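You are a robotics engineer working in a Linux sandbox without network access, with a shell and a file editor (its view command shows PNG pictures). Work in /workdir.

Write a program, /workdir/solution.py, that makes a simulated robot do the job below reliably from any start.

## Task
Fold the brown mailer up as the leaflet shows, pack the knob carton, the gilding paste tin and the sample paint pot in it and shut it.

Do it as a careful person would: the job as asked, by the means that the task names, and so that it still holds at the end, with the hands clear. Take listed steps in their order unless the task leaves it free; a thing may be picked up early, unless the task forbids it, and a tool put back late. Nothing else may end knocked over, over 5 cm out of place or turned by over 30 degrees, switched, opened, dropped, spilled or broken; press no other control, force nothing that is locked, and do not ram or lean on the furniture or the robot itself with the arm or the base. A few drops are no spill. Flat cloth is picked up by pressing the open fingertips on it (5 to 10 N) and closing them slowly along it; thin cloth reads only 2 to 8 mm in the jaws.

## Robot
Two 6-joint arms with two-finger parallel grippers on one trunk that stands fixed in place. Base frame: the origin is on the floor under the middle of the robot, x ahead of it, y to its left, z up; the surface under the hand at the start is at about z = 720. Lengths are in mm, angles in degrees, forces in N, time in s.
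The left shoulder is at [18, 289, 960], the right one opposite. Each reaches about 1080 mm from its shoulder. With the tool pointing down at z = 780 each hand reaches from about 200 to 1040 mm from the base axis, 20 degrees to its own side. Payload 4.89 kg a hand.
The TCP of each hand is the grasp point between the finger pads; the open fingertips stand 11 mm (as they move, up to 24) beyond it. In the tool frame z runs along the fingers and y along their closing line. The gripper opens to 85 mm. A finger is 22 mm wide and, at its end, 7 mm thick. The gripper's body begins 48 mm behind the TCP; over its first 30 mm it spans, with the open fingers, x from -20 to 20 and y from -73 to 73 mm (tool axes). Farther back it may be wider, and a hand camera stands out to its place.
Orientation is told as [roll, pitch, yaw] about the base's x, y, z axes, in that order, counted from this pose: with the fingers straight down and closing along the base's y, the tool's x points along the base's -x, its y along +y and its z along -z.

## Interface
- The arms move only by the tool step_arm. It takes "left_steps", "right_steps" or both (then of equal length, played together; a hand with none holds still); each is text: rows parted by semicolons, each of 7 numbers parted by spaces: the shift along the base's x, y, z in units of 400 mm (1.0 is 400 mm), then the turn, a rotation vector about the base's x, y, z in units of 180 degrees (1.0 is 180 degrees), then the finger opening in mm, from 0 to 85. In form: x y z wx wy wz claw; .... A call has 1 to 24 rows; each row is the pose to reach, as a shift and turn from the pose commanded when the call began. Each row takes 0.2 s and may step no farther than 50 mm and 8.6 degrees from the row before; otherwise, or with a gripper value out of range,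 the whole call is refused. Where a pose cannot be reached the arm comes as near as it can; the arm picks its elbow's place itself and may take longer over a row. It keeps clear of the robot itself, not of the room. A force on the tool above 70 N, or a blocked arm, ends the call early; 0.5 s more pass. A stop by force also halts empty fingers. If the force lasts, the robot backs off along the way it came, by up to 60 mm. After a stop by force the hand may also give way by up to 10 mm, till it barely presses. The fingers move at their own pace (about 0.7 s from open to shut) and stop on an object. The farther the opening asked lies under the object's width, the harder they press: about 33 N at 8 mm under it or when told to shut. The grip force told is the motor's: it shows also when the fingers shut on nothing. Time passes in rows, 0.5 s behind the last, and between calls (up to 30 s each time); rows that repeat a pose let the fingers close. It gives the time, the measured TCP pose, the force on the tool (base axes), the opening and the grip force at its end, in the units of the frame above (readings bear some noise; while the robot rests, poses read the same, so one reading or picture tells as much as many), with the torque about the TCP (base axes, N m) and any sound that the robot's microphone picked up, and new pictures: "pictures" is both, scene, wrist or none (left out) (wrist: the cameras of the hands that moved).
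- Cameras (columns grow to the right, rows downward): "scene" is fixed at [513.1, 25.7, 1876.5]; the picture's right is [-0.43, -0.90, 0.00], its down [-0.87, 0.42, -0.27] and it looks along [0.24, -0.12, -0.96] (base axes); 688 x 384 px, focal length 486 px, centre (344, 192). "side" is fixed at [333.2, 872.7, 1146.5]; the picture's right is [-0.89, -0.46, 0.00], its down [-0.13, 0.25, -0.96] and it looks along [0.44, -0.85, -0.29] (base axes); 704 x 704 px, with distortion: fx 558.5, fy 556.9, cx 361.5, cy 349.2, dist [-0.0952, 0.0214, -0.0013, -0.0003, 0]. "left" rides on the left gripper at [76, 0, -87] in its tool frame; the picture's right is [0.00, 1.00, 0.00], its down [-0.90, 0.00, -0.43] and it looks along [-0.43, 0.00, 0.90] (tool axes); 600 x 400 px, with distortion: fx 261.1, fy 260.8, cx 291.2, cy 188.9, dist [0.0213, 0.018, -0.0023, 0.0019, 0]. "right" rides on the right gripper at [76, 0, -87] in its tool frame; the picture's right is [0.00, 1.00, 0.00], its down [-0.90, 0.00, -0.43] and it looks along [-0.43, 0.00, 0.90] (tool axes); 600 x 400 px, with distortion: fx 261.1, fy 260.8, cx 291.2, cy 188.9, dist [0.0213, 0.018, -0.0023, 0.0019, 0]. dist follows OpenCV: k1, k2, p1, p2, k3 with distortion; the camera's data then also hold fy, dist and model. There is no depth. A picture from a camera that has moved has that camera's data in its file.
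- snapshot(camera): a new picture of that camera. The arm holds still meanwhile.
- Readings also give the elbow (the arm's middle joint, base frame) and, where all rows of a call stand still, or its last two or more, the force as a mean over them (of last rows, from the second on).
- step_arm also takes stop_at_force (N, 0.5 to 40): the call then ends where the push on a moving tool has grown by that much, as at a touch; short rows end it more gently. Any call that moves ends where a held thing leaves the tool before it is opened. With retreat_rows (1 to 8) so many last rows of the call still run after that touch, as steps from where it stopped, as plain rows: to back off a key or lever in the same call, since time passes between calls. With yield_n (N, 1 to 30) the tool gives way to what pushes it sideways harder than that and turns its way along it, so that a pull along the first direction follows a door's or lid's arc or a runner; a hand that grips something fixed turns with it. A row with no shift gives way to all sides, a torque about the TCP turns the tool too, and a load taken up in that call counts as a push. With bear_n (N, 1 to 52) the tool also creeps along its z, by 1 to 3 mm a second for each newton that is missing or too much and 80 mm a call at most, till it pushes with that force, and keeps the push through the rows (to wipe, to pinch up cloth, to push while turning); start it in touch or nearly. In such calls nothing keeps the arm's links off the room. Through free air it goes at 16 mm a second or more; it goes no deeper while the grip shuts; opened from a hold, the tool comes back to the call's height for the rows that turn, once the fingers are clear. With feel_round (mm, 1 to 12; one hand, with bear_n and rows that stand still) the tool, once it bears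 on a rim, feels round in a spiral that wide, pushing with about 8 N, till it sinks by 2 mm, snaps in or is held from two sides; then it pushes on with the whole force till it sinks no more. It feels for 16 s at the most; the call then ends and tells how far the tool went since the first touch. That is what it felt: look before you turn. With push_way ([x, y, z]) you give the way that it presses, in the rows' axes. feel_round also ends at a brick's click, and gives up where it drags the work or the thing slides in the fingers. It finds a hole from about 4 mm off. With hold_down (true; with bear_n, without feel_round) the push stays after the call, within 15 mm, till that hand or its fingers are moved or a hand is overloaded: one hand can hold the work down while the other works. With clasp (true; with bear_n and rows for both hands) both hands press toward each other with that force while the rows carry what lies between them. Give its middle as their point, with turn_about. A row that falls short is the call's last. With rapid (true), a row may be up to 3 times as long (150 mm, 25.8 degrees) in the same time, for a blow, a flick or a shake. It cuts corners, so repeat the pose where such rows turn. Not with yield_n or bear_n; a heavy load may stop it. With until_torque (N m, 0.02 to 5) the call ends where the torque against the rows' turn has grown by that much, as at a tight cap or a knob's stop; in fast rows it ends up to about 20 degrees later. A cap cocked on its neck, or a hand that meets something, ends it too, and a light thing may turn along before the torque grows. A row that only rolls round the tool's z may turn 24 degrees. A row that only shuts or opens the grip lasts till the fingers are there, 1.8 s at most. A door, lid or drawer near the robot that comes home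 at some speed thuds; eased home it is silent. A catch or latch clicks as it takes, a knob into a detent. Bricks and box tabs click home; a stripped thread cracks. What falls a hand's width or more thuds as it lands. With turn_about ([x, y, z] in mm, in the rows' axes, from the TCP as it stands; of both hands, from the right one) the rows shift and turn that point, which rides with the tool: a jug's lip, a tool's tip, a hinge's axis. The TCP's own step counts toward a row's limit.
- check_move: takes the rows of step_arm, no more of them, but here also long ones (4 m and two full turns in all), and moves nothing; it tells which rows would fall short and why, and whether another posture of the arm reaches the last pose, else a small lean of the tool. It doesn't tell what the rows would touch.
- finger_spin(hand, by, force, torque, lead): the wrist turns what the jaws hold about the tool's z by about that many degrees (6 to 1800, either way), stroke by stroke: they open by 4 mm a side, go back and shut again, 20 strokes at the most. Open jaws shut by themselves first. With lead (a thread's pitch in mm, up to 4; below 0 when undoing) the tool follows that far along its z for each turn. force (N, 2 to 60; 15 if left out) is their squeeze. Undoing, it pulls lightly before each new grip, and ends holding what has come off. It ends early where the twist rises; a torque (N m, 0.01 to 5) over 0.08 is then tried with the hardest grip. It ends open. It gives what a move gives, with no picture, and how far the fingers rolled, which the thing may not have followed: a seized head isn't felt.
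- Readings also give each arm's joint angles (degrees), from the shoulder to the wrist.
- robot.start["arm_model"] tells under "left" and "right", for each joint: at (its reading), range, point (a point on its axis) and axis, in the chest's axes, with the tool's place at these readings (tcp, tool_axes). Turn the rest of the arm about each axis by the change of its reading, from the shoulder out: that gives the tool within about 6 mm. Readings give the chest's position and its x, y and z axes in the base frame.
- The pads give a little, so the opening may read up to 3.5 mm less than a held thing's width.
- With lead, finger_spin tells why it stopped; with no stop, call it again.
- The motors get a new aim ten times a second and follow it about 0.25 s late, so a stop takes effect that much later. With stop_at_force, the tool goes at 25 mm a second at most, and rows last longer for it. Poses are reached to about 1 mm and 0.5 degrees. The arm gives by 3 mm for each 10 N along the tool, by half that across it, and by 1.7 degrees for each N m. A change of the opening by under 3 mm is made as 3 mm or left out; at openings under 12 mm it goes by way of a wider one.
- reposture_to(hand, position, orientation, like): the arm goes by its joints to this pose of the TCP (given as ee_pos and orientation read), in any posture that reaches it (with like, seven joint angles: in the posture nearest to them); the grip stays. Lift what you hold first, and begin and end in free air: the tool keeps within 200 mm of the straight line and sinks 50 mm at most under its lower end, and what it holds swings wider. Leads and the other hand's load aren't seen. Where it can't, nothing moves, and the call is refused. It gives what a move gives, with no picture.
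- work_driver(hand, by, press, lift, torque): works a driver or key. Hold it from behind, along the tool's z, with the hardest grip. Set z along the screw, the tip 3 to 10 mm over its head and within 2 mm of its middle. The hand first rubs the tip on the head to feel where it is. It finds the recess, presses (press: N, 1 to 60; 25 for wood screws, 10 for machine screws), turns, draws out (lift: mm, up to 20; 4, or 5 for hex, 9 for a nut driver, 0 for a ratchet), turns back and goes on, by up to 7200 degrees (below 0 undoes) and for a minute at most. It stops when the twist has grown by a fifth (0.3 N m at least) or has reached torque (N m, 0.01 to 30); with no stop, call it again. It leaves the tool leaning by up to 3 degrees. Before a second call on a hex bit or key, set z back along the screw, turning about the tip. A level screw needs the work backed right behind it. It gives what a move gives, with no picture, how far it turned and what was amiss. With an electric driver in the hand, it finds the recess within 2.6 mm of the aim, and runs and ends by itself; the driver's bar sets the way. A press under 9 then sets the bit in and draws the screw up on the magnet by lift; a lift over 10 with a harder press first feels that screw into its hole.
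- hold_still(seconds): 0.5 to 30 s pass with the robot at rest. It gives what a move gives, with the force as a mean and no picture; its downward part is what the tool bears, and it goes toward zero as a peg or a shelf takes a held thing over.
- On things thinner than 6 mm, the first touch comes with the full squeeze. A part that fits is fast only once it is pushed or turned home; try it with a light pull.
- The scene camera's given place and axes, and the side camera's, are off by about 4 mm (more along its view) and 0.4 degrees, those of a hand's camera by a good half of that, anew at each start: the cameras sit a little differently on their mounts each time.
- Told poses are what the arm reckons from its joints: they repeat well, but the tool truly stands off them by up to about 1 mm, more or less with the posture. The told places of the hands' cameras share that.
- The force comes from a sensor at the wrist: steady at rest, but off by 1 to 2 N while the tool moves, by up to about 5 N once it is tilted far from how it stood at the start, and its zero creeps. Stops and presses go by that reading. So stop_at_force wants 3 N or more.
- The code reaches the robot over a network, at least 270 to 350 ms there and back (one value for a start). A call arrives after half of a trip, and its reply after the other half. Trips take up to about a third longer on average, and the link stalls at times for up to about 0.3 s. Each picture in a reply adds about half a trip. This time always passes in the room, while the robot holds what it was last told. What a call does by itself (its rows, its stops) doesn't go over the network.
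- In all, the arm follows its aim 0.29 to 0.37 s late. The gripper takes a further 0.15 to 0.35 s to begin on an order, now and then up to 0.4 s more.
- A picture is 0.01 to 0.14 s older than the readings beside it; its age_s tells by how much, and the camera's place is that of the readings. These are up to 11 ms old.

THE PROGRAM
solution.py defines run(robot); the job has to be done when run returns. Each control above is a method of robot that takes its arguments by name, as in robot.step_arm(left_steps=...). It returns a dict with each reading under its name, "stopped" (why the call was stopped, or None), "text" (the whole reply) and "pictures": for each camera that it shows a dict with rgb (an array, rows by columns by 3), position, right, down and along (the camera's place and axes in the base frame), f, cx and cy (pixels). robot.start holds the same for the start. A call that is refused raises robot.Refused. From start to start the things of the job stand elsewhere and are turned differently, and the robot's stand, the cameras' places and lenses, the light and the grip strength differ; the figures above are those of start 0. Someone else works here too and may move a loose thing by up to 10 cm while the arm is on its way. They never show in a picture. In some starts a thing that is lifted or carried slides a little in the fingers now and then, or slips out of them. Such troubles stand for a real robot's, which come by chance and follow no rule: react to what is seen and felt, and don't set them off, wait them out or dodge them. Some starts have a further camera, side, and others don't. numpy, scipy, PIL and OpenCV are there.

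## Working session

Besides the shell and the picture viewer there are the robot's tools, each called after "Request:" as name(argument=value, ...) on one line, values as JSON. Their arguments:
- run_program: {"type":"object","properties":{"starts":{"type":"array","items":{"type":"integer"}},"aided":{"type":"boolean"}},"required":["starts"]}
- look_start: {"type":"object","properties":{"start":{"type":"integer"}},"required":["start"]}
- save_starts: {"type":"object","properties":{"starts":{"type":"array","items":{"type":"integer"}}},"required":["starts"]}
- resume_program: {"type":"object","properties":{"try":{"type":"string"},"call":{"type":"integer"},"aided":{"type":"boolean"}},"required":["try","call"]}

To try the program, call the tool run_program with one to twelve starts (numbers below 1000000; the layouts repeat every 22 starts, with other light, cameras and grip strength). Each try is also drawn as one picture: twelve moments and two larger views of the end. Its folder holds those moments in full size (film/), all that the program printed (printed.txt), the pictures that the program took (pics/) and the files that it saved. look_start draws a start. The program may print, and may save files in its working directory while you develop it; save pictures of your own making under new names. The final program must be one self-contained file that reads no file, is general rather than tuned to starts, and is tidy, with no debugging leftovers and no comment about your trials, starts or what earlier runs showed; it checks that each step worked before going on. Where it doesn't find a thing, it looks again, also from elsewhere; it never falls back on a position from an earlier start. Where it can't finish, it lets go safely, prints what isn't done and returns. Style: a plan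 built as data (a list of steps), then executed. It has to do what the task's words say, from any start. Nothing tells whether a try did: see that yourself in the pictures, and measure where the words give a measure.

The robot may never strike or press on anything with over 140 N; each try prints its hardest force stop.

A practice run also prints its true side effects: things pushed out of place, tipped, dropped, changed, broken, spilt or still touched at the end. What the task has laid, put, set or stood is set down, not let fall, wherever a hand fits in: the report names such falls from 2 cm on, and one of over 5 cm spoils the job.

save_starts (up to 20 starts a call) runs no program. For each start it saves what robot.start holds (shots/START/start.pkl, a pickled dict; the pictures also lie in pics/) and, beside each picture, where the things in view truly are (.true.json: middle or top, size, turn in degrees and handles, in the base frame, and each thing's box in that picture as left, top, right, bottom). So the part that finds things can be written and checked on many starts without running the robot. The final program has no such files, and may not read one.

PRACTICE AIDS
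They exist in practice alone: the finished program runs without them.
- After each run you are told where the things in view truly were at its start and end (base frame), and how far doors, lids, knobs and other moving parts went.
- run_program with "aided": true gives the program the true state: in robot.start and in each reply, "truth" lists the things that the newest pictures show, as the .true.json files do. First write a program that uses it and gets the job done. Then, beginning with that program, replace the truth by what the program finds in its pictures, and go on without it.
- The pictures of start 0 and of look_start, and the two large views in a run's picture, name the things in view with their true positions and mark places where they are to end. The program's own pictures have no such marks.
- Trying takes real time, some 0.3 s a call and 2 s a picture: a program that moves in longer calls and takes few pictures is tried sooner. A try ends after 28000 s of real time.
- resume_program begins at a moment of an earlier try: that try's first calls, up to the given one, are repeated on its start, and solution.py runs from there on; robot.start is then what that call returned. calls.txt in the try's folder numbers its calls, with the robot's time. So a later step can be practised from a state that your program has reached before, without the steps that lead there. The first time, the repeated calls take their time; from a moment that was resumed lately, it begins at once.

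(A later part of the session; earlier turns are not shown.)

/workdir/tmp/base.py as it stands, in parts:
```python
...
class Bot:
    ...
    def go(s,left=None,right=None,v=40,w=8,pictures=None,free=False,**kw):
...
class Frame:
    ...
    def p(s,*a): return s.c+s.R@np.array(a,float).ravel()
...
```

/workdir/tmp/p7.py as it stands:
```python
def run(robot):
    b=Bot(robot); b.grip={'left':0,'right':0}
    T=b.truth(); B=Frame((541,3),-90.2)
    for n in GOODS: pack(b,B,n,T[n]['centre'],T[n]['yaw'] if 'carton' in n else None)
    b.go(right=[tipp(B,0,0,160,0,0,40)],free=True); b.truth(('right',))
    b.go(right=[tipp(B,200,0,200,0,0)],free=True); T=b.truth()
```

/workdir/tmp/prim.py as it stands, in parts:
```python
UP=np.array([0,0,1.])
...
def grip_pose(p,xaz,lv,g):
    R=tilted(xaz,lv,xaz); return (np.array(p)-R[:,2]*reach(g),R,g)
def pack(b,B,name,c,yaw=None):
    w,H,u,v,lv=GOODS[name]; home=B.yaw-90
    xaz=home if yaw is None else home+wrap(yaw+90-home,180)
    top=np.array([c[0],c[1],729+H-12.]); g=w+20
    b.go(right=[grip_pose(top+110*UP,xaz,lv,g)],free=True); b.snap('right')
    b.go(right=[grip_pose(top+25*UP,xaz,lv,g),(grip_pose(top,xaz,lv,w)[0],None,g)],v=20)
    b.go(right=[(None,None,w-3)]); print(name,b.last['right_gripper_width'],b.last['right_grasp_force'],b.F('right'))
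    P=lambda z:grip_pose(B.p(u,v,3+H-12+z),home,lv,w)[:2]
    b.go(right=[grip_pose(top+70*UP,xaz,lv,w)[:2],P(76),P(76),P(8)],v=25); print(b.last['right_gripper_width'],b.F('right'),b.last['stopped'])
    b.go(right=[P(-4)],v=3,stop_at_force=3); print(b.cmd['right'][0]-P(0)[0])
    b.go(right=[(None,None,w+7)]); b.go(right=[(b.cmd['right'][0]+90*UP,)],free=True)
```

```bash
cd /workdir; cat tmp/p5.py; cat tmp/panel.py; cat tmp/geo.py; cat tmp/mont.py
```

```text
def run(robot):
    b=Bot(robot)
    B=Frame((539.1,0.4),-90.35)
    hold(b,B,'left',0,30,tilted(160,30,-90),n=45,bias=(0,-0.2))
    pry(b,B,'right',(25,-56.5),-90,57.5,-90,range(5,46,5),P=18)
    b.go(right=[edge_pose(B,(25,-56.5),-90,57.5,0,0,-90,12,4)]+swing(B,(25,-56.5),-90,57.5,-90,[15,25,40,55,70,85,100,115,133,133]),v=12); angs_(b)
    b.go(right=swing(B,(25,-56.5),-90,57.5,-90,[110,90,70,60])+[at(B,(40,-110,110),tilted(0,0,-90))],v=25,free=True)
    let_go(b,'left',None,50)
    hold(b,B,'left',-55,90,tilted(140,30,180),n=25,other=[tilt_pose(B,0,60,85)])
    b.go(right=[tilt_pose(B,0,0,85)],free=True)
    b.go(right=[tilt_pose(B,0,0,0)])
    b.go(right=[tilt_pose(B,a) for a in (10,20,30,40,50,60,70,70,55,40)],v=15); angs_(b)
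    let_go(b,'left',None,150)
    b.go(right=[tilt_pose(B,a) for a in (30,20,10,0)],left=[at(B,(-220,0,150),tilted(180,40,-90))],v=15); angs_(b)
    hold(b,B,'left',-130,0,tilted(180,40,-90),n=25)
    b.go(right=[(None,None,60)]); b.go(right=[(b.cmd['right'][0]+[0,0,70],)],free=True); angs_(b)
    R=tilted(0,45,-90)
    b.go(right=[at(B,(200,130,130),R,g=0),at(B,(155,180,14),R)]+back_path(B,1,[15,25,35,45,60,75,90,105,120,130,139,139]),v=25); print(b.F('right'),end=''); angs_(b)
    b.go(right=back_path(B,1,[120,100,80,60])+[at(B,(200,130,110),R)],v=30,free=True); angs_(b)
    sweep_ears(b,B,1)
    hold(b,B,'right',135,0,tilted(0,35,-90),n=25,high=110)
    let_go(b,'left',None,100)
    sweep_ears(b,B,-1)
    b.go(left=[at(B,(-222,0,120),tilted(0,0,180))])
    let_go(b,'right',None,100)
    B=frame_of(b.truth(show=False)); angs_(b)
    hold(b,B,'right',20,0,tilted(0,5,-90),n=38,bias=(-0.15,0),high=100)
    raise_flap(b,B,-1)
    let_go(b,'right',None,100)
    b.snap('scene'); angs_(b)
import numpy as np, cv2
from kin import hand_pts, rv2m
def mir(P): return [(-u,v) for u,v in P]
def sym(P): return P+mir(P)[::-1]
EAR=[(55.5,0),(54,27),(41,51),(5,51),(3,49),(3,0)]
PAN={'base':(None,None,None,sym([(93.3,-56.5),(93.3,56.5)])),
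 'fw':('base',(0,-56.5),(0,-1),sym([(90,-56.5),(90,-114),(10,-114),(7,-107),(1,-104)])),
 'bw':('base',(0,56.5),(0,1),sym([(90,56.5),(90,114.7)])),
 'l':('bw',(0,114.7),(0,1),sym([(81.7,114.7),(81.7,224.4)])),
 'tf':('l',(0,224.4),(0,1),sym([(76.5,224.4),(76.5,260),(72,270.6),(61.5,275)]))}
for s,k in((1,'r'),(-1,'l')):
    m=(lambda P:P) if s>0 else mir
    PAN[k+'fe']=('fw',(90*s,0),(s,0),m([(90+e,-56.5-h) for h,e in EAR]))
    PAN[k+'be']=('bw',(90*s,0),(s,0),m([(90+e,56.5+h) for h,e in EAR]))
    PAN[k+'ow']=('base',(93.3*s,0),(s,0),m([(93.3,-58),(151.3,-58),(151.3,58),(93.3,58)]))
    PAN[k+'wt']=(k+'ow',(151.3*s,0),(s,0),m([(151.3,-54),(158,-54),(158,54),(151.3,54)]))
    PAN[k+'iw']=(k+'wt',(158*s,0),(s,0),m([(158,-54),(213.5,-51),(213.5,51),(158,54)]))
    PAN[k+'lw']=('l',(81.7*s,0),(s,0),m([(81.7,116),(100,123),(115,138),(127,158),(130,170),(130,199),(88,214),(81.7,220)]))
def poses(A):
    T={}
    for n,(par,p,e,poly) in PAN.items():
        if par is None: T[n]=(np.eye(3),np.zeros(3)); continue
        R,t=T[par]; Q=rv2m(np.cross([*e,0],[0,0,1.])*np.radians(A.get(n,0))); p=np.array([*p,1.5])
        T[n]=(R@Q,R@(p-Q@p)+t)
    return T
def polys(A):
    return {n:np.c_[np.array(PAN[n][3]),np.full(len(PAN[n][3]),1.5)]@R.T+t for n,(R,t) in poses(A).items()}
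def dist(S,A):
    out={}
    for n,(R,t) in poses(A).items():
        L=(S[:,:3]-t)@R; P=np.array(PAN[n][3],np.float32)
        d=pdist(L[:,:2],P)
        D=np.hypot(d,np.maximum(np.abs(L[:,2]-1.5)-1.5,0))-S[:,3]; i=D.argmin(); out[n]=(D[i],i)
    return out
def spheres(B,p,R,g):
    H=hand_pts(g); return np.c_[B.inv(p+H[:,:3]@R.T),H[:,3]],H
def report(B,p,R,g,A,lim=8):
    S,H=spheres(B,p,R,g); r={n:(round(d,1),tuple(int(x) for x in H[i,:3])) for n,(d,i) in dist(S,A).items() if d<lim}
    i=(S[:,2]-S[:,3]).argmin()
    if S[i,2]-S[i,3]<lim: r['table']=(round(S[i,2]-S[i,3],1),tuple(int(x) for x in H[i,:3]))
    return ' '.join('%s %.1f %s'%(n,*x) for n,x in r.items())
def draw(B,hands,A,view,sc=1.4,W=520,Hh=440):
    az,el=np.radians(view); f=np.array([np.cos(el)*np.sin(az),np.cos(el)*np.cos(az),-np.sin(el)]); r=np.array([np.cos(az),-np.sin(az),0]); d=np.cross(f,r)
    im=np.full((Hh,W,3),235,np.uint8); it=[]
    pr=lambda P:np.stack([(P-[0,20,70])@r*sc+W/2,(P-[0,20,70])@d*sc+Hh/2],-1)
    for n,P in polys(A).items(): it.append((P.mean(0)@f+(1000 if P[:,2].max()<3 else 0),'p',pr(P)))
    for k,(p,R,g) in enumerate(hands):
        for s in spheres(B,p,R,g)[0]: it.append((s[:3]@f,k,(pr(s[:3]),s[3]*sc)))
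    for _,k,x in sorted(it,key=lambda a:-a[0]):
        if k=='p':
            o=im.copy(); cv2.fillPoly(o,[x.astype(np.int32)],(110,160,200)); im=cv2.addWeighted(o,.7,im,.3,0); cv2.polylines(im,[x.astype(np.int32)],True,(20,50,90),1,cv2.LINE_AA)
        else: cv2.circle(im,tuple(int(a) for a in x[0]),int(x[1]),[(160,60,60),(60,130,60)][k],1,cv2.LINE_AA)
    return im

def pdist(X,P):
    a=P[None]; e=np.roll(P,-1,0)[None]-a; w=X[:,None]-a
    t=np.clip((w*e).sum(-1)/np.maximum((e*e).sum(-1),1e-9),0,1); d=np.linalg.norm(w-t[...,None]*e,axis=-1).min(1)
    y0=a[...,1]; y1=y0+e[...,1]; Y=X[:,1:2]
    c=((y0>Y)!=(y1>Y))&(X[:,:1]<a[...,0]+(Y-y0)/np.where(e[...,1]==0,1e-9,e[...,1])*e[...,0])
    return np.where(c.sum(1)%2==1,0,d)
def gap(S1,S2): return (np.linalg.norm(S1[:,None,:3]-S2[None,:,:3],axis=2)-S1[:,None,3]-S2[None,:,3]).min()
def arm(B,p,R,g):
    H=np.vstack([hand_pts(g),[(0,0,-215,42),(0,0,-242,45),(0,0,-270,42)]]); return np.c_[B.inv(p+H[:,:3]@R.T),H[:,3]]
import pickle, json, numpy as np, cv2, glob
def ray(p,uv):
    K=np.array([[p['f'],0,p['cx']],[0,p.get('fy',p['f']),p['cy']],[0,0,1]])
    n=cv2.undistortPoints(np.array(uv,float).reshape(-1,1,2),K,np.array(p.get('dist',np.zeros(5)),float)).reshape(-1,2)
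    return n[:,:1]*np.array(p['right'])+n[:,1:]*np.array(p['down'])+np.array(p['along'])
def onz(p,uv,z=720):
    d=ray(p,uv); o=np.array(p['position'])
    return o+d*((z-o[2])/d[:,2:])
def proj(p,P):
    P=np.array(P,float); sh=P.shape[:-1]
    d=P.reshape(-1,3)-np.array(p['position'])
    z=d@np.array(p['along']); x=d@np.array(p['right'])/z; y=d@np.array(p['down'])/z
    k=p.get('dist',np.zeros(5)); r2=x*x+y*y
    g=1+k[0]*r2+k[1]*r2*r2+k[4]*r2**3
    xd=x*g+2*k[2]*x*y+k[3]*(r2+2*x*x); yd=y*g+k[2]*(r2+2*y*y)+2*k[3]*x*y
    uv=np.stack([xd*p['f']+p['cx'],yd*p.get('fy',p['f'])+p['cy']],-1)
    uv[z<=1]=-1e4
    return uv.reshape(sh+(2,))
def ortho(p,x0,x1,y0,y1,z=720,s=1.0):
    xs=np.arange(x1,x0,-s); ys=np.arange(y1,y0,-s)
    X,Y=np.meshgrid(xs,ys,indexing='ij')
    uv=proj(p,np.stack([X,Y,X*0+z],-1)).astype(np.float32)
    return cv2.remap(p['rgb'],uv[...,0],uv[...,1],cv2.INTER_CUBIC)
def load(f):
    p=json.load(open(f.replace('.png','.json'))); p['rgb']=cv2.imread(f)[:,:,::-1].copy(); return p
import sys,cv2,numpy as np
out=sys.argv[1]; cols=int(sys.argv[2]); sc=float(sys.argv[3]); flip=int(sys.argv[4]); fs=sys.argv[5:]
ims=[]
for f in fs:
    im=cv2.imread(f)
    if flip: im=im[::-1,::-1].copy()
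    im=cv2.resize(im,None,fx=sc,fy=sc,interpolation=cv2.INTER_CUBIC if sc>1 else cv2.INTER_AREA)
    cv2.putText(im,f.split('/')[-1][:-4],(5,16),0,0.55,(0,255,255),1); ims.append(im)
H=max(i.shape[0] for i in ims); W=max(i.shape[1] for i in ims)
ims=[np.pad(i,((0,H-i.shape[0]),(0,W-i.shape[1]),(0,0))) for i in ims]
while len(ims)%cols: ims.append(ims[0]*0)
cv2.imwrite(out,np.vstack([np.hstack(ims[j:j+cols]) for j in range(0,len(ims),cols)]))
```

```bash
cd /workdir; sed -i "s/^GOODS=.*/GOODS={'gilding paste tin':(43,21,12,24,22),'knob carton':(34,28,-34,-4,14),'sample paint pot':(40,33,42,-15,10)}/" tmp/prim.py; cat tmp/base.py tmp/prim.py tmp/p7.py > solution.py; cat tmp/kin.py | head -120; cat tmp/dry.py; ls runs | tail -5
```

```text
import numpy as np, pickle
from scipy.spatial.transform import Rotation as Rot
R0=np.diag([-1.,1,-1])
def rv2m(v):
    t=np.linalg.norm(v)
    if t<1e-12: return np.eye(3)
    k=v/t; K=np.array([[0,-k[2],k[1]],[k[2],0,-k[0]],[-k[1],k[0],0]])
    return np.eye(3)+np.sin(t)*K+(1-np.cos(t))*K@K
J=[0,1,3,4,5,6]
class Kin:
    def __init__(s,m,chest=(0,0,960)):
        s.at=np.array(m['at'])[J]; s.rng=np.array(m['range'])[J]; s.pt=np.array(m['point'])[J]+chest
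        s.ax=np.array(m['axis'])[J]; s.ax/=np.linalg.norm(s.ax,axis=1)[:,None]
        s.tcp=np.array(m['tcp'])+chest; s.Rt=Rot.from_matrix(np.array(m['tool_axes']).T).as_matrix(); s.q=s.at.copy()
    def fk(s,q):
        R=np.eye(3); t=np.zeros(3); P=[]; A=[]
        for i in range(6):
            p=R@s.pt[i]+t; a=R@s.ax[i]; P.append(p); A.append(a)
            Q=rv2m(a*np.radians(q[i]-s.at[i])); R=Q@R; t=Q@(t-p)+p
        return R@s.tcp+t,R@s.Rt,np.array(P),np.array(A)
    def ik(s,p,R,q=None):
        q=(s.q if q is None else q).copy()
        for it in range(40):
            p0,Q,P,A=s.fk(q)
            e=np.r_[p-p0,200*Rot.from_matrix(R@Q.T).as_rotvec()]
            if np.linalg.norm(e)<0.05: break
            Jm=np.vstack([np.cross(A,p0-P).T,200*A.T])
            d=np.degrees(np.linalg.solve(Jm.T@Jm+25*np.eye(6),Jm.T@e))
            d*=min(1,15/np.abs(d).max())
            q=np.clip(q+d,s.rng[:,0]+3,s.rng[:,1]-3)
        return q,np.linalg.norm(e)
def hand_pts(g):
    """sample spheres (x,y,z,r) of the gripper in the tool frame"""
    h=g/2; ly=h-5.5; lz=np.sqrt(57.5**2-ly**2); zj=60.9+lz-138.4; tip=zj+45
    S=[]
    for sg in(-1,1):
        for z in np.linspace(tip-3.5,tip-34,7):
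            for x in(-7.5,0,7.5): S.append((x,sg*(h+3.5),z,3.5))
        for z in np.linspace(tip-11,tip-34,5):
            for x in(-5,5): S.append((x,sg*(h+8.5),z,4.5))
        a=np.array([h+7.6,zj]); b=np.array([h+25.6,zj-6.5]); c=np.array([55.5+(62-55.5)*min(1,g/45),-64-24*g/85]); d=np.array([13.2,-77.5])
        for t in np.linspace(0,1,4):
            for x in(-8,8): S.append((x,sg*(a+(b-a)*t)[0],(a+(b-a)*t)[1],6.5))
        for t in np.linspace(0,1,7):
            for x in(-8,8): S.append((x,sg*(b+(c-b)*t)[0],(b+(c-b)*t)[1],7))
            for x in(-13,13): S.append((x,sg*(a+(d-a)*t)[0],(a+(d-a)*t)[1],6.5))
        for z in(-78,-95,-112):
            for x in(-18,18): S.append((x,sg*24,z,18))
    S+=[(0,0,-135,40),(0,0,-160,40),(0,0,-190,40),(84,0,-104,22),(55,0,-120,12),(-55,0,-110,20)]
    return np.array(S)
def body(k,q,g):
    p,R,P,A=k.fk(q); H=hand_pts(g)
    S=[np.c_[p+H[:,:3]@R.T,H[:,3]]]
    z=R[:,2]; w3=P[5]-z*100; w2=P[4]; w1=P[3]
    n2=(w3-w2)/np.linalg.norm(w3-w2); n1=(w2-w1)/np.linalg.norm(w2-w1)
    for a,b,r in((w3+z*50,w3-z*25,42),(w3,w2-n2*25,42),(w2,w1-n1*25,42),(w1,P[2],42),(P[2],P[1],58)):
        n=int(np.linalg.norm(b-a)/25)+2
        S.append(np.c_[a+(b-a)*np.linspace(0,1,n)[:,None],np.full(n,r)])
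    return np.vstack(S)
class Mock:
    class Refused(Exception): pass
    def __init__(s,start=0,truth=None):
        s.start=pickle.load(open(f'/workdir/shots/{start}/start.pkl','rb'))
        s.k={h:Kin(s.start['arm_model'][h]) for h in('left','right')}
        s.cmd={h:s.k[h].fk(s.k[h].q)[:2] for h in s.k}; s.g={h:85. for h in s.k}; s.t=0; s.n=0; s.truth=truth; s.log=[]
        s.start['truth']=truth
    def reply(s):
        r={'time':s.t,'stopped':None,'text':'','pictures':s.start['pictures'],'truth':s.truth}
        for h,k in s.k.items():
            p,R=k.fk(k.q)[:2]
            r[h+'_ee_pos']=[round(float(x),1) for x in p]; r[h+'_orientation']=[round(float(x),1) for x in Rot.from_matrix(R@R0).as_euler('xyz',degrees=True)]
            r[h+'_contact_force']=[0,0,0]; r[h+'_ft_torque']=[0,0,0]; r[h+'_gripper_width']=s.g[h]; r[h+'_grasp_force']=0
        return r
    def snapshot(s,camera): return s.reply()
    def hold_still(s,seconds): s.t+=seconds+.4; s.n+=1; return s.reply()
    def step_arm(s,left_steps=None,right_steps=None,**kw):
        rows={h:np.array([r.split() for r in t.split(';')],float) for h,t in(('left',left_steps),('right',right_steps)) if t}
        n=len(next(iter(rows.values()))); s.n+=1; base=dict(s.cmd); w={}
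        for i in range(n):
            for h,r in rows.items():
                p=base[h][0]+400*r[i,:3]; R=rv2m(r[i,3:6]*np.pi)@base[h][1]
                assert np.linalg.norm(p-s.cmd[h][0])<=50 and np.degrees(Rot.from_matrix(R@s.cmd[h][1].T).magnitude())<=8.6,'step'
                q,e=s.k[h].ik(p,R); s.k[h].q=q; s.cmd[h]=(p,R); s.g[h]=r[i,6]
                if e>1: w[h+' short']=(round(e),q.round())
                if abs(q[4]-90)>72: w[h+' near singular']=q.round()
            S={h:body(s.k[h],s.k[h].q,s.g[h]) for h in s.k}
            a,b=S['left'],S['right']
            d=(np.linalg.norm(a[:,None,:3]-b[None,:,:3],axis=2)-a[:,None,3]-b[None,:,3]).min()
            if d<20: w['gap']=min(w.get('gap',99),round(d))
            for h in rows:
                z=(S[h][:,2]-S[h][:,3]).min()
                if z<719: w[h+' low']=min(w.get(h+' low',999),round(z))
            s.log.append((s.n,{h:(s.cmd[h],s.g[h],s.k[h].q.copy()) for h in s.k}))
        if w: print('!!! call',s.n,w)
        s.t+=n*.2+.9
        return s.reply()
import sys; sys.path.insert(0,'tmp')
from kin import *
import importlib.util
sp=importlib.util.spec_from_file_location('sol','solution.py'); sol=importlib.util.module_from_spec(sp); sp.loader.exec_module(sol)
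c=[float(x) for x in sys.argv[1:4]]
F=sol.Frame(c[:2],c[2])
T=[{'name':'brown mailer '+n if n!='brown mailer' else n,'centre':list(F.p(*p,1)),'yaw':c[2],'tilt':0} for n,p in dict(sol.PIV,**sol.FLAT).items()]
m=Mock(0,T); sol.run(m); print(m.t,m.n)
038_start0
039_start0
040_start0
041_start0
042_start0
```

Request:
resume_program(try="042_start0", call=170, aided=true)

```text
start 0: the program ran to its end; ended at 450 s after 30 calls; force stops 1, the hardest at 73 N; side effects: none; picture: runs/043_start0/film.png
truly, at the start (base frame, mm): brown mailer middle [739.0, -103.0, 721.0], turned -107.0 degrees; knob carton middle [803.0, -414.0, 743.0], turned 97.0 degrees; brown mailer inside top [743.0, -104.0, 723.0], turned -107.0 degrees; gilding paste tin middle [719.0, -425.0, 739.0], turned 97.0 degrees; sample paint pot middle [635.0, -436.0, 745.0], turned 97.0 degrees; brown mailer left front ear middle [693.0, 32.0, 721.0], turned to -0.0 degrees (shut 90.0, open 0.0); brown mailer left wall top middle [785.0, 45.0, 721.0], turned to 0.0 degrees (shut 90.0, open 0.0); brown mailer left inner wall middle [795.0, 75.0, 721.0], turned to 0.0 degrees (shut 90.0, open 0.0); brown mailer left outer wall middle [776.0, 14.0, 721.0], turned to -0.0 degrees (shut 90.0, open 0.0); brown mailer front wall middle [658.0, -78.0, 721.0], turned to 0.0 degrees (shut 90.0, open 0.0); brown mailer right inner wall middle [683.0, -281.0, 721.0], turned to 0.0 degrees (shut 90.0, open 0.0); brown mailer left back ear middle [854.0, -19.0, 721.0], turned to 0.0 degrees (shut 90.0, open 0.0); order board middle [719.0, -425.0, 724.0], turned 97.0 degrees; brown mailer right wall top middle [692.0, -251.0, 721.0], turned to 0.0 degrees (shut 90.0, open 0.0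); brown mailer right front ear middle [624.0, -187.0, 721.0], turned to -0.0 degrees (shut 90.0, open 0.0); brown mailer right outer wall middle [702.0, -220.0, 721.0], turned to -0.0 degrees (shut 90.0, open 0.0)
truly, at the end (base frame, mm): brown mailer middle [500.0, 193.0, 721.0], turned -90.0 degrees; knob carton middle [538.0, 37.0, 734.0], turned 90.0 degrees; brown mailer inside top [504.0, 193.0, 723.0], turned -90.0 degrees; gilding paste tin middle [565.0, -9.0, 730.0], turned 94.0 degrees; sample paint pot middle [526.0, -39.0, 737.0], turned 98.0 degrees; brown mailer tuck flap middle [554.0, 193.0, 915.0], turned to -1.4 degrees (shut 90.0, open 0.0); brown mailer lid middle [555.0, 193.0, 834.0], turned to 0.5 degrees (shut 90.0, open 0.0); brown mailer left lid wing middle [555.0, 296.0, 835.0], turned to -1.2 degrees (shut 90.0, open 0.0); brown mailer right lid wing middle [554.0, 90.0, 835.0], turned to 1.1 degrees (shut 90.0, open 0.0); brown mailer left wall top middle [500.0, 283.0, 780.0], turned to 90.3 degrees (shut 90.0, open 0.0); brown mailer back wall middle [556.0, 193.0, 751.0], turned to 90.5 degrees (shut 90.0, open 0.0); brown mailer right wall top middle [499.0, 103.0, 779.0], turned to 93.2 degrees (shut 90.0, open 0.0); brown mailer left inner wall middle [500.0, 279.0, 751.0], turned to 89.0 degrees (shut 90.0, open 0.0); brown mailer left outer wall middle [500.0, 286.0, 751.0], turned to 89.5 degrees (shut 90.0, open 0.0); brown mailer front wall middle [443.0, 193.0, 750.0], turned to 89.4 degrees (shut 90.0, open 0.0); brown mailer right back ear middle [531.0, 103.0, 749.0], turned to 89.5 degrees (shut 90.0, open 0.0)
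truly, parts that move: brown mailer left front ear turns from 90 (shut) to 0 (open) degrees: -0 at the start, -0 to -0 on the way, -0 at the end; brown mailer left wall top turns from 90 (shut) to 0 (open) degrees: 0 at the start, 0 to 91.5 on the way, 90.3 at the end; brown mailer left inner wall turns from 90 (shut) to 0 (open) degrees: 0 at the start, 0 to 89.8 on the way, 89 at the end; brown mailer left outer wall turns from 90 (shut) to 0 (open) degrees: -0 at the start, -0 to 90.3 on the way, 89.5 at the end; brown mailer front wall turns from 90 (shut) to 0 (open) degrees: 0 at the start, 0 to 90.6 on the way, 89.4 at the end; brown mailer right inner wall turns from 90 (shut) to 0 (open) degrees: 0 at the start, 0 to 108.2 on the way, 86 at the end; brown mailer left back ear turns from 90 (shut) to 0 (open) degrees: 0 at the start, 0 to 89.5 on the way, 89.5 at the end; brown mailer right wall top turns from 90 (shut) to 0 (open) degrees: 0 at the start, -0.4 to 98.3 on the way, 93.2 at the end
TRUTH ([541.0, 3.0, 721.0], -90.0, 0) {'liw': 89.0, 'llw': -1.2, 'low': 89.5, 'lwt': 90.3, 'rbe': 89.5, 'rfe': 89.5, 'riw': 86.0, 'rlw': -0.4, 'row': 89.5, 'rwt': 93.3, 'tf': 0.0}
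gilding paste tin 42.3 17.3 [-0.3 -1.  -0.1]
42.3 [ 0.  -1.9  1.5] stopped in row 24 (right hand): the force on the tool passed its limit at 73 N (the readings are from after the stop); the commanded pose is now the measured one
[ 1.4434766   0.15542304 12.34810384]
knob carton 33.7 7.4 [-0.2 -0.1  0.2]
33.7 [-0.9 -0.6 -0.3] None
[ 0.15998463 -0.23287978  0.02603612]
sample paint pot 39.6 17.8 [-0.4 -0.5  0.3]
39.6 [-0.6 -0.8 -0.6] None
[-0.03903563  0.33406936 -3.13294364]
TRUTH ([500.0, 193.0, 721.0], -90.0, 0) {'bw': 90.5, 'lbe': 89.5, 'llw': -1.2, 'lwt': 90.3, 'l': 0.5, 'rbe': 89.5, 'riw': 86.0, 'rlw': 1.1, 'row': 89.5, 'rwt': 93.2, 'tf': -1.4}
TRUTH ([500.0, 193.0, 721.0], -90.0, 0) {'bw': 90.5, 'fw': 89.4, 'lbe': 89.5, 'liw': 89.0, 'llw': -1.2, 'low': 89.5, 'lwt': 90.3, 'l': 0.5, 'rlw': 1.1, 'rwt': 93.2, 'tf': -1.4}
```

View /workdir/runs/043_start0/film.png

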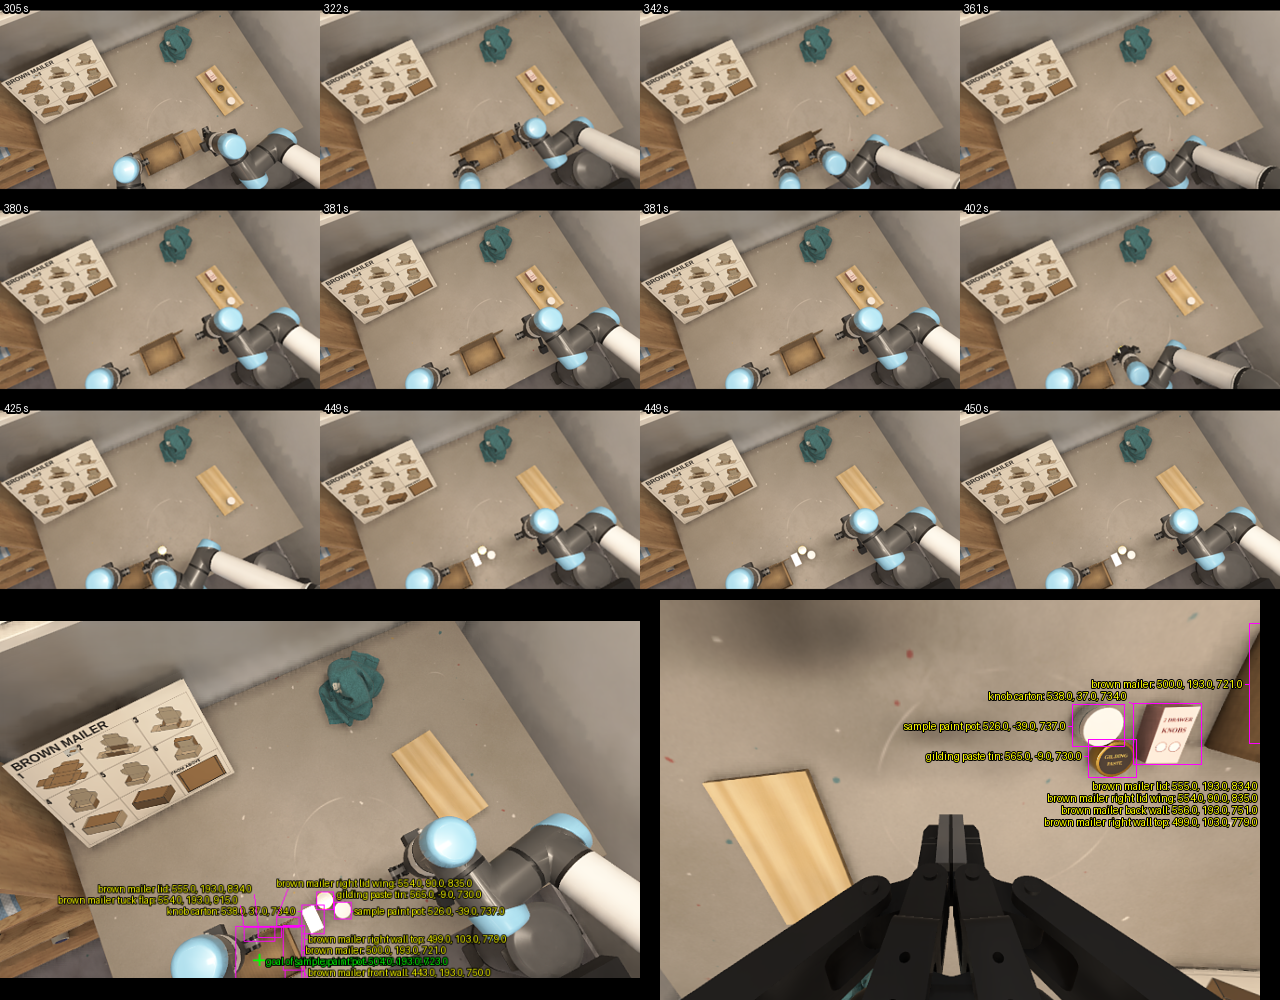

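```bash
cd /workdir; cat runs/043_start0/log.txt | cut -c1-200; tail -32 runs/043_start0/calls.txt | cut -c1-150
```

```text
t385.1/178 r [711.4, -424.6, 865.2] [0.3, -21.9, -0.3] err [-0.9  0.4  0.6] F [-0.4, -1.5, -0.6] w 63.2 0.0  
t388.1/182 r [711.1, -425.3, 758.3] [0.3, -21.8, -0.3] err [ 0.2 -0.3  0.2] F [0.6, -2.2, -0.1] w 63.2 0.0  
t389.8/184 r [711.0, -425.2, 758.4] [0.2, -21.8, -0.3] err [ 0.1 -0.2  0.3] F [-0.3, -1.0, -0.1] w 42.3 17.3  
t395.8/196 r [560.7, -7.4, 818.5] [8.6, -22.4, -2.8] err [ 3.8  1.7 35.8] F [0.0, -1.9, 1.5] w 42.3 18.2 stopped in row 24 (right hand): the force on the tool passed 
t400.4/203 r [558.3, -8.9, 764.4] [1.7, -22.5, -0.5] err [ 1.4  0.2 16.3] F [-0.4, -1.9, 0.6] w 40.0 0.1 stopped in row 19 (right hand): the held thing left the tool 
t402.1/205 r [558.3, -8.8, 764.3] [1.6, -22.6, -0.5] err [ 0.   0.1 -0.1] F [-0.2, -1.7, 0.0] w 50.0 0.1  
t403.8/207 r [558.4, -8.9, 854.4] [1.6, -22.5, -0.5] err [0.1 0.  0. ] F [-0.2, -1.2, -0.4] w 50.0 0.2  
t407.2/210 r [798.3, -414.7, 874.3] [0.1, -14.0, 7.1] err [ 0.  -0.1  0.2] F [-0.4, 0.7, -0.3] w 54.1 0.1  
t410.3/214 r [797.7, -414.6, 767.0] [0.0, -14.1, 7.1] err [0.1 0.1 0. ] F [-0.1, 0.0, 0.2] w 54.1 0.2  
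t411.9/216 r [797.6, -414.6, 766.9] [0.0, -14.1, 7.1] err [ 0.   0.1 -0.1] F [-0.2, -0.1, 0.2] w 33.7 7.4  
t417.9/225 r [531.9, 36.8, 837.3] [0.0, -14.0, -0.2] err [ 0.3 -0.2  0.3] F [-0.2, -1.0, -0.6] w 33.7 7.2  
t419.7/227 r [532.0, 37.0, 769.0] [0.1, -13.9, -0.1] err [ 0.4 -0.   0. ] F [-0.9, -0.6, -0.3] w 33.7 7.3  
t421.5/230 r [531.8, 36.8, 761.0] [0.1, -14.0, -0.1] err [ 0.2 -0.2  4. ] F [-0.3, -0.7, 0.5] w 33.7 7.9 stopped in row 4 (right hand): the force on the tool changed 
t422.9/232 r [531.8, 36.7, 761.0] [0.1, -14.0, -0.1] err [ 0.  -0.1  0. ] F [-0.4, -0.7, 0.1] w 41.1 0.1  
t424.6/233 r [532.0, 37.0, 851.0] [0.1, -14.0, -0.1] err [0.2 0.2 0. ] F [-0.2, -1.1, -0.8] w 41.1 0.1  
t428.2/237 r [631.7, -436.2, 878.4] [0.0, -10.3, -0.3] err [-0.1 -0.2  0.1] F [0.0, -0.3, -0.2] w 60.0 0.1  
t431.3/240 r [631.1, -435.6, 771.8] [-0.1, -10.2, -0.3] err [-0.1  0.4  0.2] F [0.0, -0.3, 0.1] w 60.0 0.1  
t433.3/243 r [631.2, -435.7, 771.6] [-0.1, -10.2, -0.3] err [ 0.   0.3 -0. ] F [-0.4, -0.5, 0.3] w 39.6 17.8  
t439.2/251 r [521.8, -38.8, 773.9] [-0.1, -10.2, -0.3] err [-0.2  0.1  0.3] F [-0.6, -0.8, -0.6] w 39.6 18.1  
t441.4/253 r [522.0, -38.6, 762.5] [-0.1, -10.2, -0.3] err [-0.   0.3  0.9] F [-0.3, -0.4, 0.0] w 39.6 17.5 stopped in row 4 (right hand): the force on the tool changed 
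t443.1/255 r [522.0, -38.6, 762.5] [-0.1, -10.2, -0.3] err [0. 0. 0.] F [-0.4, -0.8, -0.1] w 47.6 0.2  
t444.7/257 r [522.0, -38.3, 852.7] [-0.1, -10.2, -0.3] err [0.  0.3 0.2] F [-0.5, 0.0, -0.8] w 47.6 0.2  
t446.1/258 r [540.2, 2.8, 903.6] [-0.3, 0.3, -0.3] err [-0.8 -0.2  0.1] F [-0.9, 0.1, -1.6] w 40.5 0.0  
t448.9/261 r [540.4, -197.5, 943.6] [0.0, 0.3, -0.3] err [ 0.1 -0.5  0.1] F [0.2, 0.8, -0.3] w 0.0 23.7  
169 380.4 s step_arm
170 380.7 s snapshot
171 381.4 s snapshot
172 385.1 s step_arm
173 385.6 s snapshot
174 388.1 s step_arm
175 389.8 s step_arm
176 395.8 s step_arm
177 400.4 s step_arm
178 402.1 s step_arm
179 403.8 s step_arm
180 407.2 s step_arm
181 407.6 s snapshot
182 410.3 s step_arm
183 411.9 s step_arm
184 417.9 s step_arm
185 419.7 s step_arm
186 421.5 s step_arm
187 422.9 s step_arm
188 424.6 s step_arm
189 428.2 s step_arm
190 428.6 s snapshot
191 431.3 s step_arm
192 433.3 s step_arm
193 439.2 s step_arm
194 441.4 s step_arm
195 443.1 s step_arm
196 444.7 s step_arm
197 446.1 s step_arm
198 446.5 s snapshot
199 448.9 s step_arm
200 449.3 s snapshot
```

```bash
cd /workdir; python - <<'E'
s=open('tmp/prim.py').read()
s=s.replace("""b.go(right=[grip_pose(top+70*UP,xaz,lv,w)[:2],P(76),P(76),P(8)],v=25)""","""gate=grip_pose(B.p(210,-25,3+H-12+80),home,lv,w)[:2]
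    b.go(right=[grip_pose(top+70*UP,xaz,lv,w)[:2],gate,P(76),P(76),P(8)],v=30)""")
s=s.replace("""b.go(right=[(b.cmd['right'][0]+90*UP,)],free=True)""","""b.go(right=[(b.cmd['right'][0]+80*UP,),gate],free=True)""")
open('tmp/prim.py','w').write(s)
E
cat tmp/base.py tmp/prim.py tmp/p7.py > solution.py
```

```text
(no output)
```

Request:
resume_program(try="042_start0", call=170, aided=true)

```text
start 0: the program ran to its end; ended at 469 s after 33 calls; force stops 0; side effects: none; picture: runs/044_start0/film.png
truly, at the start (base frame, mm): brown mailer middle [739.0, -103.0, 721.0], turned -107.0 degrees; knob carton middle [803.0, -414.0, 743.0], turned 97.0 degrees; brown mailer inside top [743.0, -104.0, 723.0], turned -107.0 degrees; gilding paste tin middle [719.0, -425.0, 739.0], turned 97.0 degrees; sample paint pot middle [635.0, -436.0, 745.0], turned 97.0 degrees; brown mailer left front ear middle [693.0, 32.0, 721.0], turned to -0.0 degrees (shut 90.0, open 0.0); brown mailer left wall top middle [785.0, 45.0, 721.0], turned to 0.0 degrees (shut 90.0, open 0.0); brown mailer left inner wall middle [795.0, 75.0, 721.0], turned to 0.0 degrees (shut 90.0, open 0.0); brown mailer left outer wall middle [776.0, 14.0, 721.0], turned to -0.0 degrees (shut 90.0, open 0.0); brown mailer front wall middle [658.0, -78.0, 721.0], turned to 0.0 degrees (shut 90.0, open 0.0); brown mailer right inner wall middle [683.0, -281.0, 721.0], turned to 0.0 degrees (shut 90.0, open 0.0); brown mailer left back ear middle [854.0, -19.0, 721.0], turned to 0.0 degrees (shut 90.0, open 0.0); order board middle [719.0, -425.0, 724.0], turned 97.0 degrees; brown mailer right wall top middle [692.0, -251.0, 721.0], turned to 0.0 degrees (shut 90.0, open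 0.0); brown mailer right front ear middle [624.0, -187.0, 721.0], turned to -0.0 degrees (shut 90.0, open 0.0); brown mailer right outer wall middle [702.0, -220.0, 721.0], turned to -0.0 degrees (shut 90.0, open 0.0)
truly, at the end (base frame, mm): brown mailer middle [534.0, 137.0, 721.0], turned -93.0 degrees; knob carton middle [690.0, -333.0, 734.0], turned 94.0 degrees; brown mailer inside top [538.0, 137.0, 723.0], turned -93.0 degrees; gilding paste tin middle [558.0, 123.0, 733.0], turned 95.0 degrees; sample paint pot middle [526.0, -38.0, 737.0], turned 98.0 degrees; brown mailer tuck flap middle [593.0, 134.0, 915.0], turned to 0.0 degrees (shut 90.0, open 0.0); brown mailer left lid wing middle [598.0, 237.0, 835.0], turned to -1.2 degrees (shut 90.0, open 0.0); brown mailer lid middle [592.0, 134.0, 834.0], turned to -0.5 degrees (shut 90.0, open 0.0); brown mailer left wall top middle [539.0, 227.0, 780.0], turned to 90.3 degrees (shut 90.0, open 0.0); brown mailer left inner wall middle [539.0, 223.0, 751.0], turned to 89.0 degrees (shut 90.0, open 0.0); brown mailer left outer wall middle [539.0, 230.0, 751.0], turned to 89.5 degrees (shut 90.0, open 0.0); brown mailer back wall middle [591.0, 134.0, 751.0], turned to 89.5 degrees (shut 90.0, open 0.0); brown mailer front wall middle [477.0, 140.0, 750.0], turned to 89.4 degrees (shut 90.0, open 0.0); brown mailer right lid wing middle [587.0, 31.0, 835.0], turned to -0.4 degrees (shut 90.0, open 0.0); brown mailer right wall top middle [529.0, 47.0, 779.0], turned to 92.5 degrees (shut 90.0, open 0.0); brown mailer right inner wall middle [530.0, 50.0, 751.0], turned to 86.8 degrees (shut 90.0, open 0.0)
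truly, parts that move: brown mailer left front ear turns from 90 (shut) to 0 (open) degrees: -0 at the start, -0 to 89.5 on the way, 89.5 at the end; brown mailer left wall top turns from 90 (shut) to 0 (open) degrees: 0 at the start, 0 to 90.3 on the way, 90.3 at the end; brown mailer left inner wall turns from 90 (shut) to 0 (open) degrees: 0 at the start, 0 to 89 on the way, 89 at the end; brown mailer left outer wall turns from 90 (shut) to 0 (open) degrees: -0 at the start, -0 to 89.5 on the way, 89.5 at the end; brown mailer front wall turns from 90 (shut) to 0 (open) degrees: 0 at the start, 0 to 89.4 on the way, 89.4 at the end; brown mailer right inner wall turns from 90 (shut) to 0 (open) degrees: 0 at the start, 0 to 86.8 on the way, 86.8 at the end; brown mailer left back ear turns from 90 (shut) to 0 (open) degrees: 0 at the start, 0 to 89.5 on the way, 89.5 at the end; brown mailer right wall top turns from 90 (shut) to 0 (open) degrees: 0 at the start, 0 to 93.3 on the way, 92.5 at the end
TRUTH ([541.0, 3.0, 721.0], -90.0, 0) {'lbe': 89.5, 'lfe': 89.5, 'liw': 89.0, 'llw': -1.2, 'low': 89.5, 'lwt': 90.3, 'riw': 86.0, 'rlw': -0.4, 'row': 89.5, 'rwt': 93.3, 'tf': 0.0}
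gilding paste tin 42.3 17.3 [-0.3 -1.  -0.1]
42.3 [-0.2 -0.6 -0.9] None
[ 0.8434766  -0.34457696  0.24810384]
knob carton 33.7 5.6 [ 0.5 -0.7 -0.8]
31.3 [-0.3 -1.7 -0.8] stopped in row 11 (right hand): the held thing left the tool; the commanded pose is now the measured one
[  8.55998463 -31.43287978   4.82603612]
sample paint pot 39.6 17.7 [ 0.2 -0.3  0. ]
39.6 [ 0.  -0.4  0.1] None
[-0.13903563  1.13406936 -2.73294364]
TRUTH ([534.0, 137.0, 721.0], -93.0, 0) {'liw': 89.0, 'llw': -1.2, 'lwt': 90.3, 'l': -0.5, 'rbe': 89.5, 'rfe': 89.5, 'riw': 86.8, 'rlw': -0.4, 'row': 89.5, 'rwt': 92.5, 'tf': 0.0}
TRUTH ([534.0, 137.0, 721.0], -93.0, 0) {'bw': 89.5, 'fw': 89.4, 'lbe': 89.5, 'lfe': 89.5, 'liw': 89.0, 'llw': -1.2, 'low': 89.5, 'lwt': 90.3, 'l': -0.5, 'rlw': -0.4, 'tf': 0.0}
```

View /workdir/runs/044_start0/film.png

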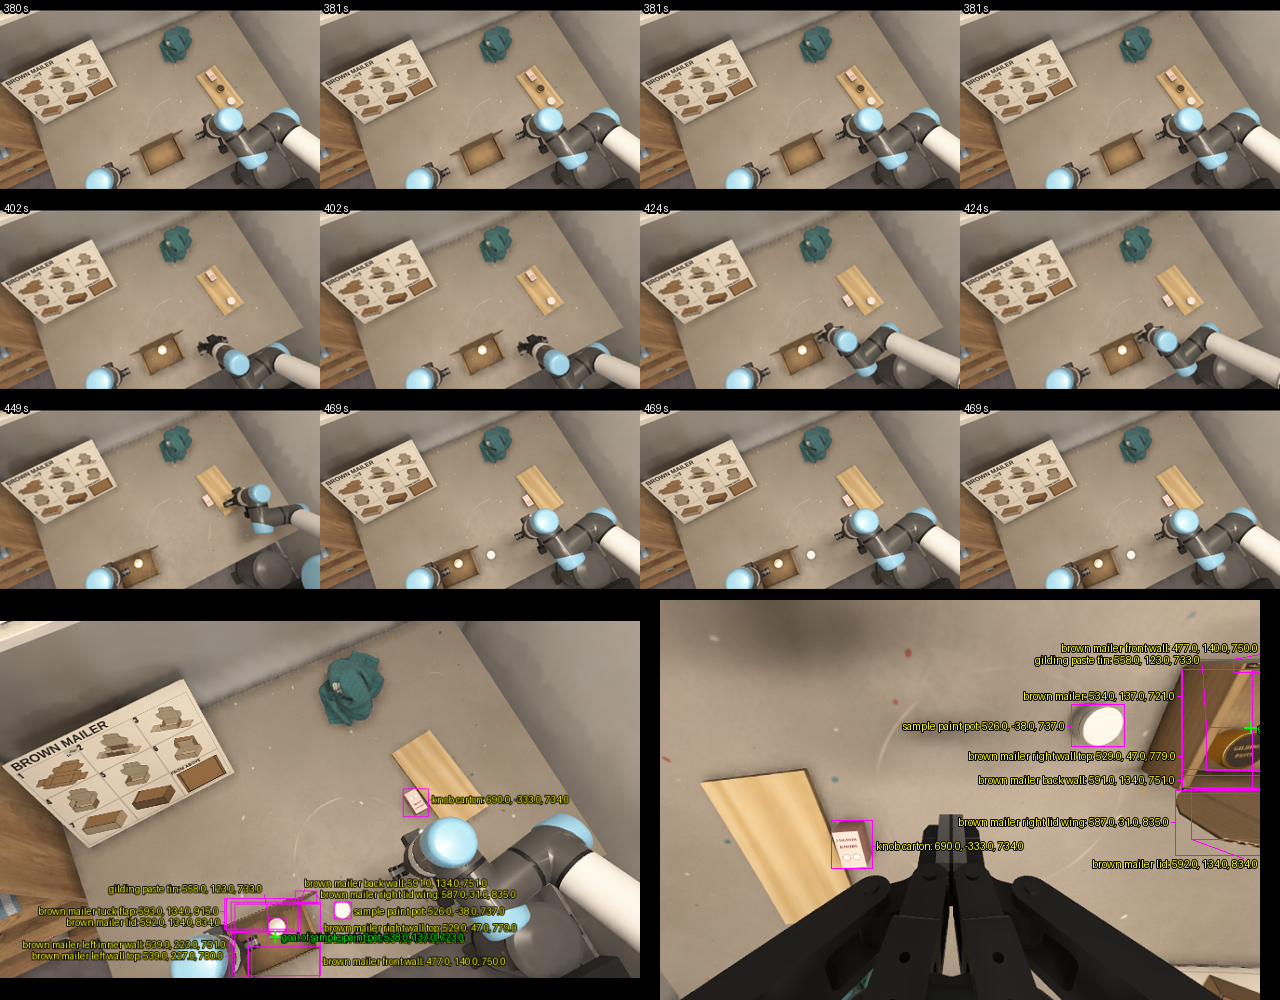

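```bash
cd /workdir; cat runs/044_start0/log.txt | cut -c1-250; cat runs/044_start0/printed.txt | tail -20 | cut -c1-300
```

```text
t385.1/5 r [711.4, -424.6, 865.2] [0.3, -21.9, -0.3] err [-0.9  0.4  0.6] F [-0.4, -1.5, -0.6] w 63.2 0.0  
t388.1/9 r [711.1, -425.3, 758.3] [0.3, -21.8, -0.3] err [ 0.2 -0.3  0.2] F [0.6, -2.2, -0.1] w 63.2 0.0  
t389.8/10 r [711.0, -425.2, 758.4] [0.2, -21.8, -0.3] err [ 0.1 -0.2  0.3] F [-0.3, -1.0, -0.1] w 42.3 17.3  
t395.6/19 r [557.7, -9.0, 760.0] [-0.1, -21.8, 0.1] err [ 0.8  0.1 -0.1] F [-0.2, -0.6, -0.9] w 42.3 17.6  
t397.5/22 r [557.7, -9.4, 752.3] [-0.1, -21.8, 0.1] err [ 0.8 -0.3  4.2] F [0.3, -1.7, 0.8] w 42.3 17.9 stopped in row 4 (right hand): the force on the tool changed 
t399.1/24 r [557.7, -9.4, 752.4] [-0.1, -21.8, 0.1] err [0.  0.  0.1] F [0.4, -1.4, 0.6] w 50.3 0.1  
t401.8/27 r [506.7, -207.2, 831.6] [0.2, -21.9, -0.4] err [-0.5 -0.3 -0.5] F [-0.1, -1.6, -0.4] w 50.3 0.0  
t404.9/30 r [797.6, -414.1, 873.9] [-0.2, -14.0, 6.8] err [-0.7  0.5 -0.2] F [-0.5, -0.3, -0.1] w 54.4 0.1  
t408.0/33 r [797.5, -414.1, 767.4] [-0.3, -14.2, 6.8] err [-0.1  0.6  0.4] F [0.3, -0.5, -0.8] w 54.4 0.0  
t409.6/35 r [797.4, -414.1, 767.4] [-0.3, -14.2, 6.8] err [-0.2  0.6  0.4] F [0.5, -0.7, -0.8] w 33.7 5.6  
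t412.7/39 r [616.4, -284.4, 838.8] [-0.1, -14.4, 2.3] err [  84.8 -321.4    1.8] F [-0.3, -1.7, -0.8] w 31.3 0.0 stopped in row 11 (right hand): the held thing left the tool 
t418.6/44 r [599.2, -217.5, 822.5] [-0.1, -14.3, 1.7] err [ 0.5 -0.2  0.8] F [-0.4, -1.4, 0.2] w 31.3 0.1  
t424.4/49 r [581.7, -150.4, 805.4] [-0.1, -14.3, 1.3] err [ 0.7 -0.2  0.8] F [0.0, -1.1, -0.5] w 31.3 0.0  
t430.2/59 r [563.7, -83.4, 788.2] [-0.1, -14.3, 0.7] err [ 0.4 -0.2  0.6] F [0.1, -1.2, 0.6] w 31.3 0.2  
t436.1/72 r [545.4, -16.3, 770.9] [-0.2, -14.3, 0.3] err [-0.2 -0.2  0.4] F [0.6, -1.2, -0.3] w 31.3 0.1  
t439.0/78 r [540.2, 5.6, 765.8] [-0.1, -14.2, 0.3] err [  8.6 -31.4   8.8] F [0.2, -0.6, -0.5] w 31.3 0.2 stopped in row 10 (right hand): the force on the tool change 
t440.5/80 r [540.0, 5.7, 765.6] [-0.2, -14.3, 0.3] err [-0.2  0.1 -0.2] F [0.0, -1.0, -0.5] w 41.1 0.2  
t443.2/82 r [509.5, -206.8, 840.3] [0.3, -14.0, -0.6] err [-0.3  0.1 -0.7] F [-0.3, -0.3, -1.3] w 41.1 0.2  
t445.6/85 r [631.9, -436.9, 877.6] [0.1, -9.7, -0.7] err [ 0.1 -0.9 -0.7] F [0.5, -0.4, -0.2] w 60.4 0.1  
t448.6/88 r [630.8, -434.7, 771.9] [-0.2, -10.1, -0.2] err [-0.4  1.3  0.3] F [0.2, -0.3, 0.1] w 60.4 0.0  
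t450.7/90 r [630.7, -434.7, 771.9] [-0.2, -10.1, -0.2] err [-0.5  1.3  0.3] F [0.2, -0.3, 0.0] w 39.6 17.7  
t456.3/98 r [522.0, -37.5, 773.7] [-0.2, -10.1, -0.1] err [-0.   1.4  0.1] F [0.0, -0.4, 0.1] w 39.6 18.3  
t458.4/101 r [521.9, -37.8, 762.9] [-0.2, -10.1, -0.1] err [-0.1  1.1  1.3] F [-0.5, -1.0, 0.0] w 39.6 18.1 stopped in row 4 (right hand): the force on the tool changed 
t460.1/103 r [521.9, -37.7, 762.9] [-0.2, -10.1, -0.1] err [0.  0.1 0. ] F [-0.7, -1.1, -0.1] w 47.6 0.1  
t462.5/105 r [512.0, -206.7, 845.7] [0.2, -10.2, -0.1] err [0.5 0.2 0.1] F [-0.2, -0.1, -1.1] w 47.6 0.0  
t465.6/108 r [541.3, 1.5, 903.6] [0.1, 0.1, -0.3] err [ 0.3 -1.5  0.1] F [-0.3, 0.4, -1.1] w 40.5 0.0  
t468.6/111 r [540.4, -196.8, 943.1] [0.1, 0.0, -0.3] err [ 0.1  0.2 -0.4] F [-0.6, 0.7, -0.3] w 0.0 22.6  
TRUTH ([541.0, 3.0, 721.0], -90.0, 0) {'lbe': 89.5, 'lfe': 89.5, 'liw': 89.0, 'llw': -1.2, 'low': 89.5, 'lwt': 90.3, 'riw': 86.0, 'rlw': -0.4, 'row': 89.5, 'rwt': 93.3, 'tf': 0.0}
gilding paste tin 42.3 17.3 [-0.3 -1.  -0.1]
42.3 [-0.2 -0.6 -0.9] None
[ 0.8434766  -0.34457696  0.24810384]
knob carton 33.7 5.6 [ 0.5 -0.7 -0.8]
31.3 [-0.3 -1.7 -0.8] stopped in row 11 (right hand): the held thing left the tool; the commanded pose is now the measured one
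[  8.55998463 -31.43287978   4.82603612]
sample paint pot 39.6 17.7 [ 0.2 -0.3  0. ]
39.6 [ 0.  -0.4  0.1] None
[-0.13903563  1.13406936 -2.73294364]
TRUTH ([534.0, 137.0, 721.0], -93.0, 0) {'liw': 89.0, 'llw': -1.2, 'lwt': 90.3, 'l': -0.5, 'rbe': 89.5, 'rfe': 89.5, 'riw': 86.8, 'rlw': -0.4, 'row': 89.5, 'rwt': 92.5, 'tf': 0.0}
TRUTH ([534.0, 137.0, 721.0], -93.0, 0) {'bw': 89.5, 'fw': 89.4, 'lbe': 89.5, 'lfe': 89.5, 'liw': 89.0, 'llw': -1.2, 'low': 89.5, 'lwt': 90.3, 'l': -0.5, 'rlw': -0.4, 'tf': 0.0}
```

```bash
cd /workdir; python - <<'E'
s=open('tmp/prim.py').read()
s=s.replace("""b.go(right=[(None,None,w-3)]); print(name""","""b.go(right=[(None,None,w-5)]); print(name""")
s=s.replace("""b.last['stopped'])
    b.go(right=[P(-4)]""","""b.last['stopped'])
    if b.last['stopped']: raise RuntimeError('slip')
    b.go(right=[P(-4)]""")
open('tmp/prim.py','w').write(s)
E
cat tmp/base.py tmp/prim.py tmp/p7.py > solution.py
```

```text
(no output)
```

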